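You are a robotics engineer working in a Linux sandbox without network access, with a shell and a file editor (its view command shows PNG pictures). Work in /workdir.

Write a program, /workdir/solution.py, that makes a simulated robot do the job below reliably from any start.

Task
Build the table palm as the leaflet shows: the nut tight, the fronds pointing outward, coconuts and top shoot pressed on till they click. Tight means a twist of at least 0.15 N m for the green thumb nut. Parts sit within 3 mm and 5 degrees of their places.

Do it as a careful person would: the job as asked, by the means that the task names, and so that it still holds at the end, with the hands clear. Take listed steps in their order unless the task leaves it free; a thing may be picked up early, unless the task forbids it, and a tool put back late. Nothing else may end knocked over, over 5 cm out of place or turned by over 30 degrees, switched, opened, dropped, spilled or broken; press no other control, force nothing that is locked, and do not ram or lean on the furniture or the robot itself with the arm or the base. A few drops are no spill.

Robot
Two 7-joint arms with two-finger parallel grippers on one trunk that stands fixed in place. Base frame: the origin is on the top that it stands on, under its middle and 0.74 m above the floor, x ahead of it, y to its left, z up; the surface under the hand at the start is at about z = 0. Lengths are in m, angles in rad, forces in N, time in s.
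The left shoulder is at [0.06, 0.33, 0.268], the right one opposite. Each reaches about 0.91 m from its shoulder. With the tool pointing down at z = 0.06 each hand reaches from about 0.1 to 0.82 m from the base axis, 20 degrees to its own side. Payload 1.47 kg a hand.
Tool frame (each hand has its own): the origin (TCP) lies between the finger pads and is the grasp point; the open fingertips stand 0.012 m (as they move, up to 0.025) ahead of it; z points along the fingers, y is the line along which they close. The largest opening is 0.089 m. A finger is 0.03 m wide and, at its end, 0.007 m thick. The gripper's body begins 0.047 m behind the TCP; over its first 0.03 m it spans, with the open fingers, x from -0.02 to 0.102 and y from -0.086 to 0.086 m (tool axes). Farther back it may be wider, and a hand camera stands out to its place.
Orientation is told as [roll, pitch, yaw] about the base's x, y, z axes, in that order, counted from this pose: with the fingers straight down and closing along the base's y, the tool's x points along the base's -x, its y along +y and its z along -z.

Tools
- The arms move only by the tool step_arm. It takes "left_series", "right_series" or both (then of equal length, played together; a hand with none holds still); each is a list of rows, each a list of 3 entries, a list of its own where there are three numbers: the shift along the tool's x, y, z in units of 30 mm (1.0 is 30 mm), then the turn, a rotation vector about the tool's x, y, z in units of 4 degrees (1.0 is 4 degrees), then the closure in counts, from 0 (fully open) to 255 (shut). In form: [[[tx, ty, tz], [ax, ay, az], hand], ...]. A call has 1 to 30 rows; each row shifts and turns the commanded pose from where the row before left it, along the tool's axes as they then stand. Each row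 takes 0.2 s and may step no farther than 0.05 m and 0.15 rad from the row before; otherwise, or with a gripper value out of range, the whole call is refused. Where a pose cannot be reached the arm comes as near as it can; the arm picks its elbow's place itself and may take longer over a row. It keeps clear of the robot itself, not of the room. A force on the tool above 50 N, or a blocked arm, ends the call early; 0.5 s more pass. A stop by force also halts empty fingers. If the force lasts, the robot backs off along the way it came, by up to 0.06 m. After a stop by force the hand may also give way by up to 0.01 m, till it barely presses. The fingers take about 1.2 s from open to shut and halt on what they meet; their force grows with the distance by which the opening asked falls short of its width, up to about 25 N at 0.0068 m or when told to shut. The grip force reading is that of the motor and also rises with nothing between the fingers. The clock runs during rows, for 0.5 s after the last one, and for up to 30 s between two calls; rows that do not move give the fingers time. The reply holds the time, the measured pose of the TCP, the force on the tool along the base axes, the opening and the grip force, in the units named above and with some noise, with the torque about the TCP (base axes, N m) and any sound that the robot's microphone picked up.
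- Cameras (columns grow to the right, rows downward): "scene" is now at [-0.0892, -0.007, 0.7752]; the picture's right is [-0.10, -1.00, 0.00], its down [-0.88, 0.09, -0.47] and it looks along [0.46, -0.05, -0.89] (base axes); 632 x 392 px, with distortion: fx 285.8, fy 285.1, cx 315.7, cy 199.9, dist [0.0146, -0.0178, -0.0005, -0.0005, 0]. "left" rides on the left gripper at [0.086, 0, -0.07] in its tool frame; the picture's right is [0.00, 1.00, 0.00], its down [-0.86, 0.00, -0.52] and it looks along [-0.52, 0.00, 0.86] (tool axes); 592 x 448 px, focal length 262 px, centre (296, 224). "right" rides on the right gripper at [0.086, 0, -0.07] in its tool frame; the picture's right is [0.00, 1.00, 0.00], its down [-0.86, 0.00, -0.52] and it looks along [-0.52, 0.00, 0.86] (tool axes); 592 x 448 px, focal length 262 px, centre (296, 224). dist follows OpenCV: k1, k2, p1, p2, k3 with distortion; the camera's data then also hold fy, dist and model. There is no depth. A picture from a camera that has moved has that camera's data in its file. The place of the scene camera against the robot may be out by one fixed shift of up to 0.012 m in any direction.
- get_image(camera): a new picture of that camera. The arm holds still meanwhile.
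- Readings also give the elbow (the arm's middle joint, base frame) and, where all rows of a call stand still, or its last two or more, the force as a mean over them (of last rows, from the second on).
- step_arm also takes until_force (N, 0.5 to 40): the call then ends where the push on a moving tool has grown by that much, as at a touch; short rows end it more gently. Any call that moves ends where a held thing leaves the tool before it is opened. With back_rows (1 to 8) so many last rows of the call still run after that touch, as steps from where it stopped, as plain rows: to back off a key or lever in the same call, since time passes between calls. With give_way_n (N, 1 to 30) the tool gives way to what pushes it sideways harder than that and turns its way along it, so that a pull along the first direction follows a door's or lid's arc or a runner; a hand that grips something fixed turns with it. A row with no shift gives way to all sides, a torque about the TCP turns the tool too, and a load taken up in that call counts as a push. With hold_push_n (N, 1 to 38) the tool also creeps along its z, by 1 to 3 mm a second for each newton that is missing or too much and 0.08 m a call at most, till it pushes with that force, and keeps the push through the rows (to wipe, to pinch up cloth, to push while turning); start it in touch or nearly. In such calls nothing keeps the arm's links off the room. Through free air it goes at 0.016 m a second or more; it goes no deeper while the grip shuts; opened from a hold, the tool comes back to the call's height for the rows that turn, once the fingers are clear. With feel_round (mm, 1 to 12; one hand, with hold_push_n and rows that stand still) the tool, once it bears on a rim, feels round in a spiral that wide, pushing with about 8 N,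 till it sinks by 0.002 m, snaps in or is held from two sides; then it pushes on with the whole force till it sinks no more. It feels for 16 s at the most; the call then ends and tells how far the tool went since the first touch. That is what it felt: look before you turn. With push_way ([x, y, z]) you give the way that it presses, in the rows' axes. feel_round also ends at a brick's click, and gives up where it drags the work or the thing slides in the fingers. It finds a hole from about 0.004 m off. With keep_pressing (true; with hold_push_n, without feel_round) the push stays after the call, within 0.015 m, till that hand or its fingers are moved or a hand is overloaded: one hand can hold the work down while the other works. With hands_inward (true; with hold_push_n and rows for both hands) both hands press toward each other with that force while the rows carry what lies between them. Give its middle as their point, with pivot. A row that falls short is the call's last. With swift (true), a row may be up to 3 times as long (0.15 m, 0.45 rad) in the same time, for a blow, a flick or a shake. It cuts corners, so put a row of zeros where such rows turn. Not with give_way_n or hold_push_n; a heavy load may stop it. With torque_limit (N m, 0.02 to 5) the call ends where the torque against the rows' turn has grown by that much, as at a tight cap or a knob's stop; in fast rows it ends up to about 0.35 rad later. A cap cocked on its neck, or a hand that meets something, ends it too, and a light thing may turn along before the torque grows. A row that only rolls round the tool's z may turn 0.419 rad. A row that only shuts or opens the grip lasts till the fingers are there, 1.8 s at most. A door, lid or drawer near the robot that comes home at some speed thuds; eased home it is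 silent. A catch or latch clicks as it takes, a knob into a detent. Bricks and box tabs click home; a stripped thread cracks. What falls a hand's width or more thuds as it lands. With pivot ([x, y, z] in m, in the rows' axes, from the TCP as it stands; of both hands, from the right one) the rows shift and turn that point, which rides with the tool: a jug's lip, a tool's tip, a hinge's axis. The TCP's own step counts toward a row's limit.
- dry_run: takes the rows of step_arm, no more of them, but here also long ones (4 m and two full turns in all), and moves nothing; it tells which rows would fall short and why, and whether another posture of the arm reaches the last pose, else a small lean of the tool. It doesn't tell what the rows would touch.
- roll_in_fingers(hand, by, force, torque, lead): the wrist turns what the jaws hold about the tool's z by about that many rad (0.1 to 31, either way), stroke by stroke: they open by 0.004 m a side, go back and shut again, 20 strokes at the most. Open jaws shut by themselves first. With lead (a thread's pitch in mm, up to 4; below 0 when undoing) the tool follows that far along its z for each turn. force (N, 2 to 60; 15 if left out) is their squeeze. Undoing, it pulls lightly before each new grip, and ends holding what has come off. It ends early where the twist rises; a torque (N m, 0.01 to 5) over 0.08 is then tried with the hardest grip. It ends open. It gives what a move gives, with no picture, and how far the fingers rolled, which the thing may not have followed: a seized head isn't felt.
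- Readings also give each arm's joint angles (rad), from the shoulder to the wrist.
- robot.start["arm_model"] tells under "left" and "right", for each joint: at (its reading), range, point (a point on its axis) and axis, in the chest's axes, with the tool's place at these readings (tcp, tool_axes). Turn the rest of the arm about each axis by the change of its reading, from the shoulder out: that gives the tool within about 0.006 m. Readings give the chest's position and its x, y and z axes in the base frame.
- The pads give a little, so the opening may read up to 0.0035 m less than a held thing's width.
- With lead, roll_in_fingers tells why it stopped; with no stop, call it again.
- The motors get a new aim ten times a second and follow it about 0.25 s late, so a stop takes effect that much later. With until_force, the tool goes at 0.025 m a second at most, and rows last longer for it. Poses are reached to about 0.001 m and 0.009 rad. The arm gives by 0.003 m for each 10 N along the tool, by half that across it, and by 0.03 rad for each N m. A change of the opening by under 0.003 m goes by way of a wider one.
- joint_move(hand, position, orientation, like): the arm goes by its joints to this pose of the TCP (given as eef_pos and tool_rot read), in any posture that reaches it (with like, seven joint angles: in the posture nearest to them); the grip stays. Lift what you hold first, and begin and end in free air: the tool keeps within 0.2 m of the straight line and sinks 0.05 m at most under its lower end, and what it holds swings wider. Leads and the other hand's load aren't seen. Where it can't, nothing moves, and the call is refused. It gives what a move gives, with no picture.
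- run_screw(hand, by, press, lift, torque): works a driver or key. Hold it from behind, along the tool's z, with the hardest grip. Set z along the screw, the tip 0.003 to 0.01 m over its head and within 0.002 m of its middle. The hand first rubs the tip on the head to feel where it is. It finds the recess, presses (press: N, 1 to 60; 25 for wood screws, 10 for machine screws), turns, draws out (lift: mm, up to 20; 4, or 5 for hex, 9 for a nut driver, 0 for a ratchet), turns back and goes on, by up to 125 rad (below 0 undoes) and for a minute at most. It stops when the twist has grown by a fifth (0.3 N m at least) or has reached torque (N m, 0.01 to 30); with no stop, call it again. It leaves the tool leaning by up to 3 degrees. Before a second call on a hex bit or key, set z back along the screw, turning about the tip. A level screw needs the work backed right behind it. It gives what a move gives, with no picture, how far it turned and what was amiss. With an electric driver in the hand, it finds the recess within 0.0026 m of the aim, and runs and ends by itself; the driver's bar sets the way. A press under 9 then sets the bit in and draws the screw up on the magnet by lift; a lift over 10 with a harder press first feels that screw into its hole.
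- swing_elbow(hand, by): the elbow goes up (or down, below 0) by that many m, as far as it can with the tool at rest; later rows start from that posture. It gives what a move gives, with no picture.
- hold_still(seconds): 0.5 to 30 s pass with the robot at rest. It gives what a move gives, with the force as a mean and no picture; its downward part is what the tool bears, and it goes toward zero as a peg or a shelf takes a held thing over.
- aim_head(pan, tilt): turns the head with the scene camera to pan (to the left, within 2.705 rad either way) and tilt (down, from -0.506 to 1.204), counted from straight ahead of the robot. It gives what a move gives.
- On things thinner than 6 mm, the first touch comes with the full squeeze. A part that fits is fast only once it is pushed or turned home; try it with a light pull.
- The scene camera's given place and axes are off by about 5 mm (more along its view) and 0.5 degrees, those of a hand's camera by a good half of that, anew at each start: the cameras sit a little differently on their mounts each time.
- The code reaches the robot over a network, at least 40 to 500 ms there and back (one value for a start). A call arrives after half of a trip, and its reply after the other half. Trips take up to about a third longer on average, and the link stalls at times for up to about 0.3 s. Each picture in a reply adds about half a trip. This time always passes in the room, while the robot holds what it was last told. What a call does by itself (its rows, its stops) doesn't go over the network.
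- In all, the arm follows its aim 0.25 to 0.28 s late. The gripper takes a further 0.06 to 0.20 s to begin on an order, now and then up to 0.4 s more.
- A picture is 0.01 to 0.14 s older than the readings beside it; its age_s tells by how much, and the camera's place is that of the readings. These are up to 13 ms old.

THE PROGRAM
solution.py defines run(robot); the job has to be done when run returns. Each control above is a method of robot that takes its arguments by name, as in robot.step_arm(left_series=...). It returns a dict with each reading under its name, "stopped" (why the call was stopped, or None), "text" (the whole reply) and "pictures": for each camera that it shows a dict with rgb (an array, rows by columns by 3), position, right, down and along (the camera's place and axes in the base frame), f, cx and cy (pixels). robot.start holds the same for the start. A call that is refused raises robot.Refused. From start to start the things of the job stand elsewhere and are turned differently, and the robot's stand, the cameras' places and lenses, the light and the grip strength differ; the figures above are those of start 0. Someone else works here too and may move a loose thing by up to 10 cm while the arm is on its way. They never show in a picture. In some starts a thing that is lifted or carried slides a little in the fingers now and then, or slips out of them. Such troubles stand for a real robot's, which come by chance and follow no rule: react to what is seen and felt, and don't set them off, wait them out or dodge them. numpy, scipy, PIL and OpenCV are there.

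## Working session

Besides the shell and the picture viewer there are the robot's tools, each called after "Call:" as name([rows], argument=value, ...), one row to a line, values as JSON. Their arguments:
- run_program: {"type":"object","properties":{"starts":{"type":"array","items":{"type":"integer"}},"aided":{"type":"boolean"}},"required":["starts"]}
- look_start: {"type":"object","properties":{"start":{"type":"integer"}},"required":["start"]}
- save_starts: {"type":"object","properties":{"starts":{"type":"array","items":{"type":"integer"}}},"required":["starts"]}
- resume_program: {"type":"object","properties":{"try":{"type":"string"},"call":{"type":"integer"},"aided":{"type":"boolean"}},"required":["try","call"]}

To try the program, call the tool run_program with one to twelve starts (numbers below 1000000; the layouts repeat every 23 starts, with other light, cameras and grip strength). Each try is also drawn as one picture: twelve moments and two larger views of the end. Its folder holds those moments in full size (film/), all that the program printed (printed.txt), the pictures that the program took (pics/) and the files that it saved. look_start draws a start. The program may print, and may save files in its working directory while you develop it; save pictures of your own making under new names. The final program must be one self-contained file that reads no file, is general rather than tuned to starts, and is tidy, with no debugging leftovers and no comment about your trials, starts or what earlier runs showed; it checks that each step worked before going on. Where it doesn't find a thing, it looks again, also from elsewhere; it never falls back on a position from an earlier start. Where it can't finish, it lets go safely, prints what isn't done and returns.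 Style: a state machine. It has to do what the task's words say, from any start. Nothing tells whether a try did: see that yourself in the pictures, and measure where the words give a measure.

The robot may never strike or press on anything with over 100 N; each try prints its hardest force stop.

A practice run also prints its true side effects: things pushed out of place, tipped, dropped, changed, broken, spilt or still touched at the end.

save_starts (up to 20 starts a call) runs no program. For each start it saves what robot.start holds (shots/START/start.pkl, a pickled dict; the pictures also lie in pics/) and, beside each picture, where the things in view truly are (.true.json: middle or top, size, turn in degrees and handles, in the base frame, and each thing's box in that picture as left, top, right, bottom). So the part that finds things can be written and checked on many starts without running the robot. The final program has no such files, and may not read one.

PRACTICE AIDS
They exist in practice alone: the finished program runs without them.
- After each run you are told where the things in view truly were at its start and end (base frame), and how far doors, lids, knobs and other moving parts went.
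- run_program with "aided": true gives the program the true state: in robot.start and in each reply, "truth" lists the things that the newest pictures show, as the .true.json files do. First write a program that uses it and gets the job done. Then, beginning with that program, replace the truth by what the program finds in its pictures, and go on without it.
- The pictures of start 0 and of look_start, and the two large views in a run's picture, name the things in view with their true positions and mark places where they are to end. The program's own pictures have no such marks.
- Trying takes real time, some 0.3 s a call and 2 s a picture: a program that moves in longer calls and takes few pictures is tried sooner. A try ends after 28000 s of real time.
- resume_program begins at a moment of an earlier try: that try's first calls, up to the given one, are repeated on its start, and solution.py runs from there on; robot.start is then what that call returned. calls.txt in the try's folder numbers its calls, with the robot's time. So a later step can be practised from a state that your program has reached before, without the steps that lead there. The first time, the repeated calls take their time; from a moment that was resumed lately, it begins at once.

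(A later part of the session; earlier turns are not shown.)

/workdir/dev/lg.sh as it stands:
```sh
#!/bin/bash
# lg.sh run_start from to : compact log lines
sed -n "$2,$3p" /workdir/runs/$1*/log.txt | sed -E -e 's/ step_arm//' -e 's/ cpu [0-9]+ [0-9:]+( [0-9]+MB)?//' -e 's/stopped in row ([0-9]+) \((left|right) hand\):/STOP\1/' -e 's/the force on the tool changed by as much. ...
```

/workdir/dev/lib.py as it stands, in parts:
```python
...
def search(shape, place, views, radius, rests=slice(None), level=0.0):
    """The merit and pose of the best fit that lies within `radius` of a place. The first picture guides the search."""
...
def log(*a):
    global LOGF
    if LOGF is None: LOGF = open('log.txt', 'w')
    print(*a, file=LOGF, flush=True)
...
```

View /workdir/runs/027_start180/film.png

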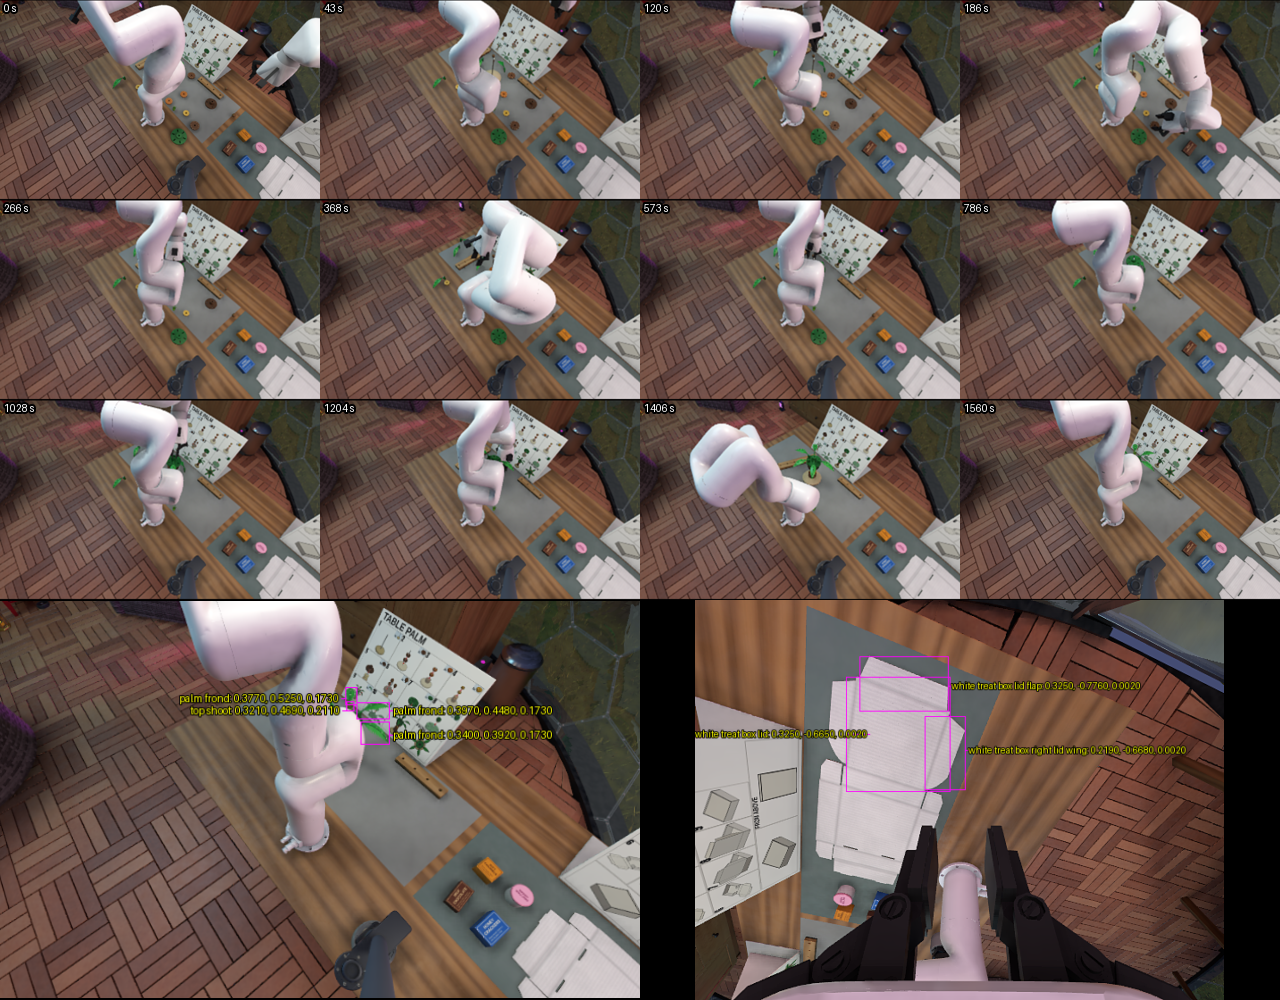

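```bash
cd /workdir/dev; cat > v1.py <<'E'
import glob,re
for r in sorted(glob.glob('/workdir/runs/02[2457]_*')):
    L=open(r+'/log.txt',errors='ignore').read().split('\n')
    for i,l in enumerate(L):
        if l.startswith('== take frond') and i+1<len(L) and re.match(r'step take:. [0-9.]* ([a-f])',L[i+1]):
            g=re.match(r'step take:(.) [0-9.]* (\S+)',L[i+1]); 
            seg=[]
            for m in L[i+2:]:
                if m.startswith('== choose') or m.startswith('== enter') or m.startswith('== hand_over'): break
                seg.append(m)
            gaps=[x for m in seg for x in re.findall(r'g(0\.0\d+)/2\d',m)]
            hs=[re.search(r'in hand (\S+)',m).group(1) for m in seg if m.startswith('in hand')]
            if gaps: print(g.group(2),r[-3:],g.group(1),re.search(r'at \[(.*?)\]',L[i+1]).group(1).split()[2],'%.1f>%.1f'%(float(gaps[0])*1e3,float(gaps[-1])*1e3),hs)
E
python3 v1.py > /tmp/v1.txt; grep "^b" /tmp/v1.txt | sort -k5; echo; cut -c1 /tmp/v1.txt | sort | uniq -c; grep -v "^b" /tmp/v1.txt | awk '{s=$7; gsub(/[^0-9.\/]/,"",s); split(s,a,"/"); if (a[1]!="" && a[1]<0.3) print}'
```

```text
b-10/0 116 r -1. 10.0>10.0 ['0.33/0.32/0.00', '0.25/0.27/0.33']
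b-10/0 137 l 2. 10.4>10.4 ['0.21/0.23/0.00', '0.24/0.23/0.21']
b0/0 179 r 0. 8.3>8.3 ['0.31/0.30/0.00', '0.35/0.35/0.31']
b0/0 140 l 7. 8.3>8.3 ['0.37/0.41/0.00', '0.31/0.32/0.37']
b0/0 143 r 5. 8.4>8.4 ['0.31/0.35/0.00', '0.33/0.35/0.31']
b0/0 181 r 4. 8.4>8.4 ['0.31/0.37/0.00', '0.36/0.30/0.31']
b0/0 161 r 6. 8.4>8.4 ['0.35/0.35/0.00', '0.36/0.35/0.35']
b0/0 180 l 1. 8.4>8.4 ['0.35/0.38/0.00', '0.34/0.34/0.35']
b0/0 149 l 1. 8.4>8.4 ['0.36/0.36/0.00', '0.31/0.35/0.36']
b0/0 174 l 1. 8.5>8.5 ['0.31/0.35/0.00', '0.33/0.35/0.31']
b0/0 164 l 1. 8.5>8.5 ['0.37/0.37/0.00', '0.38/0.38/0.37']
b0/0 140 l 7. 8.5>8.5 ['0.40/0.41/0.00', '0.39/0.43/0.40']
b0/0 140 l 1. 8.6>8.0 ['0.31/0.31/0.00', '0.26/0.31/0.31']
b0/0 144 l 1. 8.6>8.6 ['0.31/0.34/0.00', '0.42/0.42/0.31']
b0/0 140 l 1. 8.6>8.6 ['0.37/0.36/0.00']
b0/0 141 l 1. 8.6>8.6 ['0.49/0.55/0.00', '0.55/0.57/0.49']
b0/0 141 l 1. 8.7>8.7 ['0.34/0.33/0.00', '0.36/0.35/0.34']
b0/0 151 l 1. 8.8>8.2 ['0.36/0.37/0.00', '0.33/0.34/0.36']
b0/0 161 r 6. 8.8>8.3 ['0.36/0.34/0.00', '0.35/0.37/0.36']
b0/0 164 l 1. 8.8>8.8 ['0.38/0.37/0.00', '0.32/0.36/0.38']
b0/0 177 r 0. 8.9>7.8 ['0.24/0.25/0.00', '0.30/0.21/0.24']
b0/0 116 l 1. 8.9>8.7 ['0.36/0.35/0.00', '0.34/0.37/0.36']
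b0/0 164 l 1. 8.9>8.9 ['0.32/0.33/0.00', '0.32/0.35/0.32']
b0/0 144 r -1. 8.9>8.9 ['0.32/0.35/0.00', '0.31/0.32/0.32']
b0/0 144 r 6. 8.9>8.9 ['0.34/0.35/0.00', '0.31/0.32/0.34']
b0/0 148 l 1. 8.9>8.9 ['0.36/0.36/0.00', '0.39/0.36/0.36']
b0/0 145 r 5. 9.0>9.0 ['0.30/0.30/0.00', '0.33/0.33/0.30']
b0/0 116 l 1. 9.0>9.0 ['0.36/0.33/0.00', '0.33/0.36/0.36']
b0/0 166 r -0. 9.0>9.0 ['0.38/0.35/0.00', '0.28/0.27/0.38']
b0/0 177 l 0. 9.1>9.1 ['0.35/0.35/0.00', '0.35/0.36/0.35']
b0/0 173 r -0. 9.1>9.1 ['0.67/0.71/0.00', '0.68/0.63/0.67']
b0/0 183 r 5. 9.2>8.3 ['0.34/0.33/0.00', '0.06/0.05/0.34', '0.08/0.04/0.34']
b0/0 173 r -0. 9.2>9.2 ['0.36/0.37/0.00', '0.34/0.35/0.36']
b0/0 180 l 2. 9.3>9.2 ['0.35/0.39/0.00', '0.04/0.05/0.35']
b0/0 123 r -1. 9.5>9.5 ['0.58/0.62/0.00', '0.91/0.88/0.58']
b0/0 183 r 7. 9.6>5.9 ['0.29/0.27/0.00', '0.02/0.01/0.29', '0.04/0.05/0.29', '0.24/0.02/0.29']

    101 a
     36 b
      9 c
      3 d
      3 e
      1 f
a-32/10 150 l 6. 6.0>0.0 ['0.47/0.48/0.00', '0.22/0.16/0.47', '0.34/0.37/0.47']
a32/-10 174 l 0. 6.1>6.1 ['0.00/0.00/0.00', '0.00/0.00/0.00']
c-15/9 179 r 0. 5.8>5.8 ['0.23/0.22/0.00', '0.13/0.11/0.23']
e-30/0 179 r 1. 34.9>34.9 ['0.28/0.32/0.00', '0.29/0.27/0.28']
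```

```bash
cd /workdir/dev; cat > v2.py <<'E'
import glob,re
rows=[]
for r in sorted(glob.glob('/workdir/runs/02[2457]_*')):
    L=open(r+'/log.txt',errors='ignore').read().split('\n'); st=''
    for i,l in enumerate(L):
        if l.startswith('=='): st=l[3:40]
        if l.startswith('step'): step=l[:40]
        m=re.match(r'in hand ([\d.-]+)/([\d.-]+)/([\d.-]+) (.*)',l)
        if m:
            s,u,me=map(float,m.groups()[:3]); ch=[abs(float(x)) for x in m.group(4).strip('[]').split()]
            if me>0: rows.append((s/me,r[-12:],i,st,step,l))
            if me>0 and (max(ch[:3])>2.5 or ch[4]>4): print('BIG',r[-12:],i,st,step,l)
            if me==0 and s<0.2: print('FIRST',r[-12:],i,st,step,l)
rows.sort(); print(len(rows))
for x in rows[:22]: print('%.2f'%x[0],*x[1:])
E
python3 v2.py | cut -c1-190
```

```text
BIG 022_start116 211 bring medium ring  call 187 cpu 50 15 step mount:r 0.5 a-31/6 open 56 at [319. in hand 0.98/0.89/0.45 [-0.2  0.1  3.   0.  -0.9 -0. ]
BIG 022_start116 253 bring small ring  call 215 cpu 52 15: step mount:r 0.3 a-31/6 open 49 at [319. in hand 0.83/0.69/0.70 [-0.1  0.2  2.7 -0.3 -0.4  0.1]
BIG 022_start123 938 hand_over frond  call 748 cpu 89 15:2 step hand over:r 3.4 a32/-10 > mount:r 0 in hand 0.69/0.48/0.61 [ 0.7 -0.8 -2.6  0.1  1.   0.2]
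BIG 022_start133 218 bring medium ring  call 196 cpu 47 15 step mount:r 0.7 a-31/6 open 56 at [320. in hand 0.96/0.46/0.44 [ 0.9 -0.4  3.2  0.5  3.2 -0.5]
BIG 022_start133 312 bring small ring  call 262 cpu 51 15: step mount:r 0.6 a-31/6 open 49 at [320. in hand 0.90/0.77/0.58 [-0.2 -0.3  2.6  0.3  0.1 -0.5]
BIG 022_start134 255 bring small ring  call 220 cpu 50 15: step mount:l 0.9 a-31/6 open 49 at [320. in hand 0.76/0.74/0.39 [-0.1  0.3  2.7 -0.2 -0.3  0.2]
BIG 025_start140 211 bring medium ring  call 179 cpu 56 18 step mount:l 1.4 a-27/3 open 56 at [488. in hand 0.93/0.82/0.47 [-0.1 -0.1  2.6  0.1 -0.4 -0.1]
FIRST 025_start140 1048 take frond  call 856 cpu 178 19:05:05 step take:r 7.0 c-180/0 > hand over:l 5. in hand 0.00/0.00/0.00 [ 0.  0.  0. -0.  0. -0.]
FIRST 025_start140 1055 hand_over frond  call 866 cpu 179 19: step hand over:l 5.7 a-32/10 > mount:l 2 in hand 0.00/0.00/0.00 [ 0.  0. -0. -0.  0. -0.]
FIRST 025_start144 1018 take frond  call 855 cpu 166 19:07:51 step take:l 8.8 c-180/0 > hand over:r 7. in hand 0.00/0.00/0.00 [-0. -0.  0. -0.  0. -0.]
FIRST 025_start144 1025 hand_over frond  call 865 cpu 167 19: step hand over:r 7.4 a-32/10 > mount:r 3 in hand 0.00/0.00/0.00 [-0. -0.  0.  0.  0. -0.]
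BIG 025_start145 211 bring medium ring  call 186 cpu 55 18 step mount:l 1.2 a-27/3 open 56 at [320. in hand 0.92/0.82/0.42 [-0.   0.   2.8  0.1 -0.1  0.1]
BIG 025_start148 251 bring medium ring  call 231 cpu 58 18 step mount:r 0.7 a-31/6 open 56 at [488. in hand 1.06/1.00/0.57 [-0.1 -0.1  2.8 -0.1 -0.4 -0. ]
BIG 025_start149 225 bring medium ring  call 205 cpu 41 18 step mount:l 1.4 a-27/3 open 56 at [320. in hand 0.86/0.81/0.50 [ 0.  -0.   2.8 -0.1 -0.7 -0.3]
BIG 025_start149 275 bring small ring  call 238 cpu 46 18: step mount:l 1.0 a-31/6 open 49 at [320. in hand 0.69/0.50/0.60 [-0.1  0.   3.4  0.   0.  -0.4]
BIG 025_start149 494 bring coconut  call 398 cpu 69 18:47: step mount:l 1.4 a0/0 open 34 at [302. 1 in hand 0.68/0.02/0.44 [-4.3 -0.1 -2.2  0.2 -0.9 -0.2]
BIG 025_start149 793 bring frond  call 627 cpu 88 18:57:00 step mount:l 2.6 a32/-10 open 20 at [341 in hand 0.49/0.07/0.55 [  1.4  -0.1   6.6   0.3 -14.6   0.2]
FIRST 025_start151 627 take nut  call 514 cpu 97 18:50:33 11 step take:l 3.3 b-30/0 > put down:l 1.9  in hand 0.07/0.05/0.00 [-0. -0.  0. -0.  0.  0.]
FIRST 027_start161 772 take frond  call 581 cpu 114 20:41:10 step take:r 7.8 c-180/0 > hand over:l 5. in hand 0.00/0.00/0.00 [ 0.  0.  0. -0.  0.  0.]
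FIRST 027_start161 782 hand_over frond  call 597 cpu 115 20: step hand over:l 5.4 a32/-10 > mount:l 1 in hand 0.00/0.00/0.00 [ 0. -0. -0. -0. -0. -0.]
BIG 027_start166 352 bring collar  call 279 cpu 66 20:19:4 step mount:r 0.1 a-12/7 open 36 at [320. in hand 0.69/0.30/0.72 [ 5.2 -0.   2.8 -0.1 -1.  -0.3]
BIG 027_start173 217 bring medium ring  call 189 cpu 41 20 step mount:r 0.6 a-27/3 open 56 at [320. in hand 0.98/0.81/0.64 [-0.2 -0.2  3.1  0.1 -0.3 -0.1]
FIRST 027_start174 566 take nut  call 429 cpu 88 20:33:41 11 step take:l 2.5 b-30/0 > put down:l 1.9  in hand 0.08/0.08/0.00 [-0.  0.  0. -0. -0.  0.]
FIRST 027_start174 1001 take frond  call 749 cpu 135 20:46:34 step take:l 10.7 a32/-10 > put down:l 8. in hand 0.00/0.00/0.00 [ 0.  0.  0.  0.  0. -0.]
FIRST 027_start174 1010 put_down frond  call 760 cpu 136 20:4 step put down:l 8.4 a32/-10 > take:l 6.5 in hand 0.00/0.00/0.00 [ 0.  0.  0.  0.  0. -0.]
BIG 027_start177 165 bring medium ring  call 149 cpu 48 20 step mount:r 1.1 a-35/6 open 56 at [320. in hand 0.86/0.77/0.31 [-0.1  0.1  3.2 -0.3 -0.3 -0.2]
BIG 027_start178 867 bring frond  call 661 cpu 118 20:49:3 step mount:l 2.2 a-32/10 open 20 at [239 in hand 0.80/0.51/0.91 [ 4.7  0.1  3.5  0.2 11.8 -0.5]
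BIG 027_start180 1095 put_down frond  call 800 cpu 127 20:5 step put down:l 1.7 b0/0 open 23 at [254 in hand 0.40/0.07/0.35 [  0.7   0.2  -0.3   0.  -14.4  -0.8]
BIG 027_start181 995 bring top shoot  call 734 cpu 137 20: step mount:l 0.1 a-20/-7 open 33 at [319 in hand 0.47/0.50/0.51 [-0.9  0.   0.7  0.1  4.5 -0.1]
BIG 027_start183 186 bring medium ring  call 170 cpu 34 20 step mount:r 1.6 a-35/6 open 56 at [320. in hand 0.95/0.91/0.38 [-0.1  0.1  2.6 -0.4 -0.3 -0.2]
BIG 027_start183 1023 put_down frond  call 783 cpu 151 20:4 step put down:r 1.0 b0/0 open 23 at [133 in hand 0.24/0.02/0.29 [  6.7  -0.2   7.8   0.2 -11.3   0.2]
518
0.07 027_start183 999 bring frond  call 771 cpu 150 20:48:4 step mount:r 1.4 b0/0 open 23 at [347. - in hand 0.02/0.01/0.29 [-0.  0.  0.  0. -0.  0.]
0.11 027_start180 965 bring frond  call 724 cpu 126 20:47:0 step mount:l 1.0 b0/0 open 23 at [350. 4 in hand 0.04/0.05/0.35 [ 0.  0.  0. -0. -0. -0.]
0.14 027_start183 1011 bring frond  call 777 cpu 150 20:48:5 step mount:r 3.1 b0/0 open 23 at [345. - in hand 0.04/0.05/0.29 [-0.  0.  0.  0. -0.  0.]
0.17 027_start180 1008 bring frond  call 748 cpu 126 20:48:4 step mount:l 4.1 b0/0 open 23 at [350. 4 in hand 0.06/0.02/0.35 [ 0.  0. -0. -0.  0. -0.]
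0.18 027_start183 1055 bring frond  call 808 cpu 159 20:50:0 step mount:r 1.3 b0/0 open 23 at [347. - in hand 0.06/0.05/0.34 [ 0. -0.  0. -0. -0.  0.]
0.24 027_start183 1064 put_down frond  call 812 cpu 159 20:5 step put down:r 1.2 b0/0 open 23 at [ 29 in hand 0.08/0.04/0.34 [ 0. -0.  0. -0. -0. -0.]
0.47 025_start150 836 bring frond  call 651 cpu 103 18:56:2 step mount:l 1.7 a-32/10 open 20 at [321 in hand 0.22/0.16/0.47 [ 0.8  0.5  0.  -0.2 -1.8 -0.4]
0.54 027_start173 79 bring large ring  call 93 cpu 28 20:1 step mount:l 1.4 a-37/6 open 64 at [320. in hand 0.40/0.41/0.74 [ 0.  -0.  -0.3  0.2 -0.3  0.2]
0.56 025_start148 572 bring coconut  call 469 cpu 93 18:50: step mount:l 2.1 a-30/7 open 34 at [471. in hand 0.33/0.34/0.59 [ 0.   0.  -0.2  0.  -0.7 -0. ]
0.57 027_start179 706 put_down frond  call 553 cpu 108 20:4 step put down:r 6.3 c-15/9 > take:r 5.2  in hand 0.13/0.11/0.23 [ 0.  0.  0.  0. -0. -0.]
0.57 025_start141 461 bring coconut  call 354 cpu 80 18:45: step mount:l 1.0 a-10/-7 open 34 at [297 in hand 0.33/0.32/0.58 [-0.  -0.  -0.5  0.1  0.2 -0.1]
0.62 025_start151 774 bring frond  call 643 cpu 107 18:55:2 step mount:l 1.7 a-32/10 open 20 at [299 in hand 0.53/0.54/0.86 [ 0.3 -0.   0.8  0.2 -0.7  0.1]
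0.64 025_start148 534 bring coconut  call 443 cpu 92 18:49: step mount:l 0.3 a-10/-7 open 34 at [513 in hand 0.42/0.41/0.66 [ 0.  -0.  -0.   0.2 -0.5 -0.3]
0.66 027_start180 1106 put_down frond  call 806 cpu 127 20:5 step put down:l 3.3 b0/0 open 23 at [ 77 in hand 0.23/0.11/0.35 [ 1.8  0.3  0.3 -0.1 -2.3 -0.2]
0.67 025_start144 1048 bring frond  call 889 cpu 167 19:09:0 step mount:r 4.8 a-32/10 open 20 at [298 in hand 0.52/0.45/0.78 [-0.5 -0.2  0.5  0.1 -1.6  0. ]
0.67 024_start130 388 bring coconut  call 302 cpu 277 18:01 step mount:l 0.9 a-10/0 open 34 at [308. in hand 0.39/0.40/0.58 [-0.  -0.  -0.2 -0.1 -0.1  0.1]
0.68 027_start183 927 hand_over frond  call 713 cpu 143 20: step hand over:l 5.6 a-32/10 > mount:l 1 in hand 0.25/0.24/0.37 [-0.4 -0.4 -0.1  0.1  1.2  0.2]
0.68 025_start143 398 bring coconut  call 322 cpu 79 18:43: step mount:l 1.8 a0/0 open 34 at [320.   in hand 0.36/0.32/0.53 [-0.1  0.  -0.5  0.1 -0.8 -0. ]
0.68 027_start164 470 bring coconut  call 351 cpu 77 20:32: step mount:l 0.8 a-10/-7 open 34 at [298 in hand 0.43/0.41/0.63 [ 0.   0.  -1.1  0.  -0.6  0. ]
0.69 025_start140 856 hand_over frond  call 699 cpu 146 18: step hand over:r 6.4 a32/-10 > mount:r 2 in hand 0.22/0.23/0.32 [ 0.1 -0.2  0.1  0.1 -0.1  0.1]
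0.70 022_start116 834 bring frond  call 646 cpu 83 15:25:21 step mount:r 0.9 a-32/10 open 20 at [289 in hand 0.63/0.72/0.90 [ 0.3  0.1  0.6 -0.4 -1.2 -0.5]
0.70 025_start151 480 bring coconut  call 409 cpu 82 18:47: step mount:l 0.8 a-10/0 open 34 at [339. in hand 0.38/0.40/0.54 [-0.  -0.1 -1.2 -0.1  0.3  0.1]
```

```bash
cd /workdir/dev; ./lg.sh 027_start177 515 550 190; echo; ./lg.sh 027_start174 812 835 190;  ./lg.sh 027_start174 966 1030 190
```

```text
locate 0.76 survey 0.71
== plan crown call 400
== take crown call 400
step take:l 1.4 a-22/9 > mount:l 0.1 a-22/9 open 42 at [ 236. -356. -0.] tool [ 29. -22. 0.] out [-0. 0. 0.04]
 #401 671.0 l n1 [0.2228 -0.3557 0.0883] F[0.3 0.3 0.4] M[-0.01 -0.01 0.01] g0.0420/0 
 #403 672.4 l n4 [0.2356 -0.3545 0.084] F[0.8 -1.2 -0.4] M[0.0 0.01 -0.01] g0.0420/0 
hover 0.78
 refit [ 0.1 0.1 -0. 0. -0. -0. ]
 #405 675.2 {uf: 5} l n10 [0.2355 -0.3549 0.0484] F[0.1 -0.5 0.8] M[-0.01 0.0 0.0] g0.0420/0 
 #406 676.4 {uf: 5} l n3 [0.2358 -0.3549 0.0435] F[0.7 0.7 0.1] M[0.05 -0.01 -0.01] g0.0420/0 
 #407 677.7 l n1 [0.2358 -0.3549 0.0435] F[0.1 1.0 -0.2] M[-0.01 -0.01 -0.02] g0.0281/24 
 #408 678.5 l n1 [0.2358 -0.3549 0.0435] F[0.5 -0.2 -0.2] M[0.0 0.01 0.01] g0.0281/24 
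gap 28.1 of 28.0 [-0.1 0.5 -0.2 0.8 6.2 -0.4]
in hand 0.78/0.68/0.00 [ 0.1 -0. 0.2 0.2 1.1 0.2]
== lift crown call 409
 #410 680.4 l n6 [0.2372 -0.3555 0.0838] F[0.4 -0.1 -0.9] M[0.01 -0.02 -0.03] g0.0281/24 
== proceed crown call 410
step mount:l 0.1 a-22/9 open 42 at [320. 19. 150.] tool [-45. -22. 0.] out None
== bring crown call 410
 #412 684.0 l n21 [0.3245 -0.0831 0.2066] F[-0.5 0.0 1.2] M[-0.05 -0.02 0.0] g0.0000/18 STOP15 the held thing left the tool; the comma 
!! TROUBLE Setback('stopped on the way')
== recover crown call 412
 #413 685.0 l n2 [0.325 -0.0838 0.207] F[-1.0 -0.1 -0.3] M[0.0 0.02 0.0] g0.0000/18 
 #414 686.8 l n1 [0.325 -0.0838 0.2069] F[-0.4 0.2 0.9] M[0.01 0.03 0.05] g0.0348/0 
 #415 687.9 l n3 [0.3243 -0.0846 0.2191] F[0.2 -0.2 -0.3] M[0.02 -0.04 -0.02] g0.0348/0 
 #416 689.5 l n5 [0.3243 -0.0843 0.2462] F[-0.3 0.1 0.1] M[-0.03 0.03 0.01] g0.0348/0 
== choose crown call 416
== seek crown call 416
 #418 691.6 l n7 [0.2983 -0.0689 0.2361] F[0.9 0.2 -0.2] M[0.0 0.01 -0.03] g0.0348/0 
 #421 693.1 l n4 [0.2559 -0.0951 0.2365] F[0.2 0.1 0.2] M[-0.01 0.0 0.0] g0.0348/0 
 #424 694.9 l n5 [0.2728 -0.0267 0.2354] F[-0.3 0.3 0.6] M[0.0 -0.02 0.01] g0.0348/0 
== choose crown call 425
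found crown 0.69 [ 323. -126. 13.] tilt 0
== locate crown call 425
 #427 700.3 l n8 [0.311 -0.1163 0.0883] F[0.0 0.2 -0.2] M[-0.01 0.01 -0.03] g0.0348/0 
 #430 704.0 l n15 [0.3322 -0.1146 0.0892] F[-0.2 -1.1 -0.2] M[-0.01 0.04 0.0] g0.0348/0 

sighting frond 0.49 [ 0.5 -0.4 -0.4 -0.5 -0.5 -0. ]
== choose frond call 625
== locate frond call 625
 #627 1035.4 l n12 [0.4089 0.5915 0.0997] F[0.1 0.0 -0.3] M[-0.01 -0.03 -0.01] g0.0130/0 
 #630 1039.4 l n15 [0.4084 0.575 0.1011] F[-1.0 -0.3 -0.8] M[0.0 0.01 -0.01] g0.0130/0 
locate 0.68 survey 0.52
== plan frond call 631
== take frond call 631
step take:l 4.7 b0/0 > mount:l 2.5 b0/0 open 23 at [460. 568. -0.] tool [162. -1. -0.] out [0.0001 0.0002 0.04 ]
 #632 1041.8 l n1 [0.4085 0.575 0.101] F[0.6 1.0 -0.1] M[-0.02 0.0 0.01] g0.0228/0 
 #634 1047.0 l n22 [0.4584 0.5679 0.0807] F[-0.2 -0.4 -0.8] M[0.01 0.01 0.04] g0.0228/0 
hover 0.50
 refit [-0. 0. 0. 0. -0.1 -0.1]
 #636 1049.9 {uf: 5} l n10 [0.46 0.5685 0.0448] F[-0.1 -0.4 0.6] M[0.0 -0.01 0.03] g0.0228/0 
 #637 1051.0 {uf: 5} l n3 [0.4592 0.5674 0.0434] F[-0.9 -0.5 0.3] M[0.0 0.09 0.06] g0.0228/0 STOP3 force
 #638 1052.7 l n5 [0.4595 0.5692 0.0797] F[-0.1 -0.8 -0.8] M[-0.01 0.02 -0.03] g0.0228/0 
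!! TROUBLE Setback('the grip failed')
== recover frond call 638
== choose frond call 638
== locate frond call 638
 #640 1059.5 l n9 [0.4871 0.7296 0.0924] F[0.2 0.3 -0.1] M[0.01 0.01 -0.03] g0.0228/0 
 #643 1063.4 l n15 [0.471 0.7199 0.094] F[1.3 -0.7 -0.4] M[0.0 -0.02 0.03] g0.0228/0 
locate 0.69 survey 0.72
== plan frond call 644
== choose frond call 727
== locate frond call 727
 #729 1211.6 l n14 [0.406 0.5824 0.1006] F[-0.4 -0.7 0.2] M[0.02 0.03 0.01] g0.0129/0 
 #732 1215.5 l n15 [0.4151 0.5725 0.1003] F[0.4 0.4 0.5] M[-0.01 0.01 0.01] g0.0129/0 
locate 0.68 survey 0.68
== plan frond call 733
== take frond call 733
step take:l 9.2 b0/0 > mount:l 3.9 b0/0 open 23 at [460. 568. -0.] tool [162. -1. 0.] out [-0. -0. 0.04]
 #734 1217.9 l n1 [0.4152 0.5725 0.1002] F[-0.1 0.3 0.5] M[0.0 0.01 0.01] g0.0228/0 
 #736 1221.8 l n16 [0.4578 0.5685 0.0804] F[-0.7 -0.8 -0.4] M[0.01 0.01 -0.02] g0.0228/0 
hover 0.53
 refit [-0. -0. -0.2 0.1 -0.1 -0. ]
 #738 1224.6 {uf: 5} l n10 [0.4591 0.5689 0.0438] F[0.0 -0.4 0.3] M[-0.03 -0.03 -0.02] g0.0228/0 
 #739 1225.8 {uf: 5} l n3 [0.4594 0.5692 0.0433] F[-0.4 -0.2 1.4] M[0.05 0.01 0.01] g0.0228/0 STOP2 force
 #740 1227.4 l n5 [0.4593 0.5685 0.0795] F[0.2 -0.2 -0.4] M[-0.04 0.01 0.01] g0.0228/0 
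!! TROUBLE Setback('the grip failed')
== recover frond call 740
== choose frond call 740
== locate frond call 740
 #742 1232.5 l n12 [0.4213 0.5451 0.3983] F[-0.1 -0.2 -0.5] M[0.01 0.02 -0.03] g0.0228/0 
 #743 1235.8 joint_move {'hand': 'left' 'position': [0.407340151873348 0.5657247837434884 0.3999235042506369] 'orientation': [0.0 0.0 -0.6283185307179588] 'like': [-0.596916559911301 -0.1694
 #745 1238.7 l n11 [0.4229 0.579 0.1005] F[0.2 0.0 -1.1] M[-0.01 0.01 -0.04] g0.0228/0 
 #748 1242.6 l n15 [0.4088 0.5749 0.1006] F[1.2 0.7 0.3] M[0.0 0.01 -0.04] g0.0228/0 
locate 0.60 survey 0.68
== plan frond call 749
== take frond call 749
step take:l 10.7 a32/-10 > put down:l 8.7 a32/-10 > take:l 6.8 a32/-10 > mount:l 5.1 a32/-10 open 20 at [460. 568. 0.] tool [-18. 33. -0.] out [-0. -0.0001 0.04 ]
 #750 1246.3 l n1 [0.4085 0.5751 0.1005] F[0.0 0.1 0.6] M[-0.01 -0.02 -0.07] g0.0200/0 
 #752 1250.8 l n19 [0.4571 0.5687 0.0947] F[0.2 -0.3 -0.6] M[0.0 0.03 -0.01] g0.0200/0 
hover 0.63
 refit [ 0.2 -0. -0.2 0.2 0.2 -0.1]
 #754 1253.6 {uf: 5} l n10 [0.4574 0.568 0.0578] F[-0.4 0.6 0.3] M[-0.02 -0.02 -0.02] g0.0200/0 
 #755 1254.9 {uf: 5} l n3 [0.4565 0.5689 0.0537] F[1.2 -0.7 -0.9] M[0.02 -0.02 -0.03] g0.0200/0 
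 #756 1256.3 l n1 [0.4564 0.5689 0.0537] F[-0.4 -0.4 -0.5] M[0.01 -0.03 -0.01] g0.0061/23 
 #757 1257.1 l n1 [0.4564 0.5689 0.0537] F[0.0 -0.3 -0.7] M[-0.01 -0.01 0.04] g0.0061/23 
gap 6.1 of 5.8 [-0.6 0.3 -0.5 -1.8 -0.8 -2.8]
in hand 0.00/0.00/0.00 [ 0. 0. 0. 0. 0. -0.]
== lift frond call 758
 #759 1259.1 l n6 [0.4574 0.5689 0.0938] F[0.7 -0.2 -0.4] M[0.01 -0.03 0.0] g0.0061/23 
 #760 1262.7 l n15 [0.4575 0.5689 0.0937] F[0.8 -0.5 0.2] M[0.01 0.02 -0.03] g0.0061/23 
load [-0.01 -0.16 -0.03]
== proceed frond call 760
step put down:l 8.4 a32/-10 > take:l 6.5 a-32/10 > mount:l 5.3 a-32/10 open 20 at [290. 129. 1.] tool [20. 44. -0.] out None
== put_down frond call 760
 #762 1272.1 l n30 [0.2775 0.1253 0.0786] F[-0.1 -0.1 0.1] M[-0.02 -0.01 0.01] g0.0061/23 
in hand 0.00/0.00/0.00 [ 0. 0. 0. 0. 0. -0.]
 #764 1274.1 {uf: 3} l n6 [0.2773 0.1252 0.0594] F[0.1 -0.4 -0.8] M[0.0 0.02 0.01] g0.0061/23 
 #765 1275.3 {uf: 3} l n3 [0.2762 0.1246 0.0546] F[-0.3 0.1 0.1] M[-0.01 0.0 -0.02] g0.0061/24 
 #766 1276.7 {uf: 2} l n6 [0.2769 0.1236 0.0532] F[0.0 -0.6 -0.1] M[0.01 -0.02 0.01] g0.0061/23 STOP3 force
 #767 1277.9 l n1 [0.2777 0.1243 0.0534] F[0.1 0.2 0.1] M[-0.04 -0.02 0.03] g0.0138/0 
 #768 1279.1 l n3 [0.2767 0.1234 0.0641] F[-0.5 0.2 0.6] M[0.02 0.03 -0.01] g0.0138/0 
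 #769 1280.7 l n5 [0.2769 0.1235 0.0921] F[-0.8 0.8 -0.5] M[0.02 -0.03 -0.01] g0.0138/0 
== choose frond call 769
== locate frond call 769
 #771 1284.8 l n11 [0.3624 0.0406 0.4001] F[-0.1 -0.1 0.6] M[-0.02 -0.01 0.01] g0.0138/0 
 #772 1288.0 joint_move {'hand': 'left' 'position': [0.31952087353449776 -0.00020857445400360446 0.3995497187168501] 'orientation': [0.0 0.0 3.141592653589793] 'like': [0.9035079694466732 -0
 #774 1291.2 l n12 [0.2308 0.1121 0.0919] F[-0.7 -0.7 -0.1] M[0.0 -0.02 -0.01] g0.0138/0 
 #777 1295.1 l n15 [0.2416 0.122 0.0938] F[0.8 -0.5 0.3] M[-0.01 -0.02 -0.01] g0.0138/0 
locate 0.73 survey 0.60
== plan frond call 778
== take frond call 778
step take:l 6.5 a-32/10 > mount:l 5.3 a-32/10 open 20 at [290. 128. 1.] tool [ 20. -20. -0.] out [ 0. -0. 0.04]
 #779 1297.6 l n1 [0.2417 0.1221 0.0938] F[-0.3 -0.3 0.1] M[0.01 0.01 -0.02] g0.0199/0 
 #781 1301.9 l n18 [0.2817 0.126 0.0948] F[0.0 -0.2 -0.1] M[-0.02 0.01 -0.02] g0.0199/0 
hover 0.82
```

```bash
cd /workdir/dev; export OMP_NUM_THREADS=1 OPENBLAS_NUM_THREADS=1; grep -a "^found\|^step\|TROUBLE" ../runs/027_start182/log.txt | head -40 | cut -c1-170; ls ../runs/027_start182/ck*; cat u14.py
```

```text
found medium ring 1.1 [326.  89.   8.] tilt 0
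found small ring 1.09 [203.   4.   8.] tilt 0
found small ring 1.07 [151.  97.   8.] tilt 0
found medium ring 0.89 [167. 294.   8.] tilt 0
found collar 0.83 [ 366. -173.   15.] tilt 0
found frond 0.75 [431. 577.  15.] tilt 12
found frond 0.74 [137. 560.  18.] tilt 11
found crown 0.73 [ 111. -140.   13.] tilt 0
found large ring 0.72 [93. 14.  8.] tilt 0
found frond 0.7 [307. 352.  15.] tilt 11
found coconut 0.69 [ 211. -106.   14.] tilt 0
found large ring 0.65 [521. -66.   8.] tilt 0
found coconut 0.62 [253.   9.  14.] tilt 0
found frond 0.6 [216. 440.  15.] tilt 11
found base 0.51 [269. 221.  94.] tilt 0
found frond 0.49 [309. 482.  30.] tilt 3
found coconut 0.49 [ 90. 148.  14.] tilt 0
found frond 0.46 [358. 482.  30.] tilt 4
found top shoot 0.39 [270. -77.  22.] tilt 0
step take:r 2.6 a-37/6 > mount:r 1.4 a-37/6 open 64 at [93. 14. -0.] tool [ 28. -37.  -0.] out [0.0266 0.0141 0.0399]
step mount:r 0.5 a-37/6 open 64 at [270. 220.  24.] tool [ -0. -37.  -0.] out None
step take:l 2.4 a-35/6 > mount:l 1.7 a-35/6 open 64 at [522. -66.   0.] tool [-102.  -35.   -0.] out [-0.    0.    0.04]
step mount:l 2.0 a-35/6 open 64 at [270. 220.  40.] tool [-15. -35.  -0.] out None
!! TROUBLE Setback('no way to take the medium ring')
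step take:l 2.2 a-35/6 > mount:l 1.5 a-35/6 open 56 at [325.  89.   0.] tool [-36. -35.  -0.] out [-0.   -0.    0.04]
step mount:l 2.3 a-35/6 open 56 at [270. 220.  56.] tool [-45. -35.  -0.] out None
!! TROUBLE Setback('no way to take the medium ring')
!! TROUBLE Setback('no way to take the medium ring')
!! TROUBLE Setback('no way to take the medium ring')
!! TROUBLE Setback('no way to take the medium ring')
!! TROUBLE Setback('no way to take the medium ring')
step take:r 8.5 b-30/0 > put down:r 2.8 b-30/0 > take:l 1.8 a-27/3 > mount:l 1.2 a-27/3 open 49 at [167. 294.   0.] tool [-65. -30.   0.] out [0.   0.   0.04]
!! TROUBLE Setback('no way there')
!! TROUBLE Setback('no way to take the medium ring')
!! TROUBLE Setback('no way to take the medium ring')
!! TROUBLE Setback('no way to take the medium ring')
!! TROUBLE Setback('no way to take the medium ring')
!! TROUBLE Setback('no way to take the medium ring')
!! TROUBLE Setback('no way to take the medium ring')
!! TROUBLE Setback('no way to take the medium ring')
../runs/027_start182/ck102.pkl
../runs/027_start182/ck121.pkl
../runs/027_start182/ck122.pkl
../runs/027_start182/ck128.pkl
../runs/027_start182/ck135.pkl
../runs/027_start182/ck151.pkl
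../runs/027_start182/ck170.pkl
../runs/027_start182/ck171.pkl
../runs/027_start182/ck176.pkl
../runs/027_start182/ck183.pkl
../runs/027_start182/ck189.pkl
../runs/027_start182/ck195.pkl
../runs/027_start182/ck201.pkl
../runs/027_start182/ck207.pkl
../runs/027_start182/ck213.pkl
../runs/027_start182/ck227.pkl
../runs/027_start182/ck240.pkl
../runs/027_start182/ck252.pkl
../runs/027_start182/ck261.pkl
../runs/027_start182/ck274.pkl
../runs/027_start182/ck289.pkl
../runs/027_start182/ck302.pkl
../runs/027_start182/ck311.pkl
../runs/027_start182/ck60.pkl
../runs/027_start182/ck74.pkl
../runs/027_start182/ck89.pkl
../runs/027_start182/ck90.pkl
../runs/027_start182/ck95.pkl
from t36 import *
from t26 import nm
d='/workdir/runs/'+sys.argv[1]
for n,J,v in states(d,'choose'):
    if n>=int(sys.argv[2]): break
T=J.table; xy=np.array([float(x) for x in sys.argv[3:5]])/1000
print(n,'base',T.those('built')[0].pose[:3,3].round(3), [a.shoulder.round(3) for a in J.arms])
p=min(T.parts,key=lambda p:norm(p.middle[:2]-xy)); print(p.shape.name,p.pose.round(3)); p.failures=[]
for q in T.parts:
    if q is not p and norm(q.middle[:2]-xy)<.25: print('near',q.state,q.shape.name,(q.middle*1000).round())
pl=Planner(T,p)
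for grip in GRIPS[p.shape]:
  for roll in grip.rolls:
    centre = shift(*np.multiply(grip.centre, MM)); pose = p.pose @ centre @ turn(x=roll * DEG) @ inverse(centre)
    H=holds(grip,pose); A=[h for h in H if fits(p.shape,h)]
    for arm in T.arms if A else ():
        tools=pose@np.array([h.pose for h in A]); c=T.judge(arm,tools,A[0].width+NARROW,pl.ground)
        hc=pl.ground.hand_clearance(tools,A[0].width+NARROW); room=arm.postures(tools)[1]
        if (room>.03).any(): print('abcdef'[GRIPS[p.shape].index(grip)],roll,arm.side,len(H),len(A),'clear',(hc>.0005).sum(),'reach',(room>.03).sum(),'ok',np.isfinite(c).sum(), 'way',sum(pl.clear_way(Step('take',0,arm,copy.copy(h),pose),p.pose) for h,x in zip(A,c) if np.isfinite(x)), 'lowest %.1f'%(1000*carry(pose,p.shape.corners)[:,2].min()))
    if not A: print('abcdef'[GRIPS[p.shape].index(grip)],roll,len(H),0)
i,j=cells(p.middle); r=55
h=np.maximum(T.relief().heights,T.columns); im=cv2.applyColorMap(np.uint8(np.clip(h/.1,0,1)**.6*255),cv2.COLORMAP_JET); im[p.footprint]=255
cv2.imwrite('/workdir/v/b.png',cv2.resize(im[i-r:i+r,j-r:j+r][::-1,::-1],None,fx=5,fy=5,interpolation=0))
```

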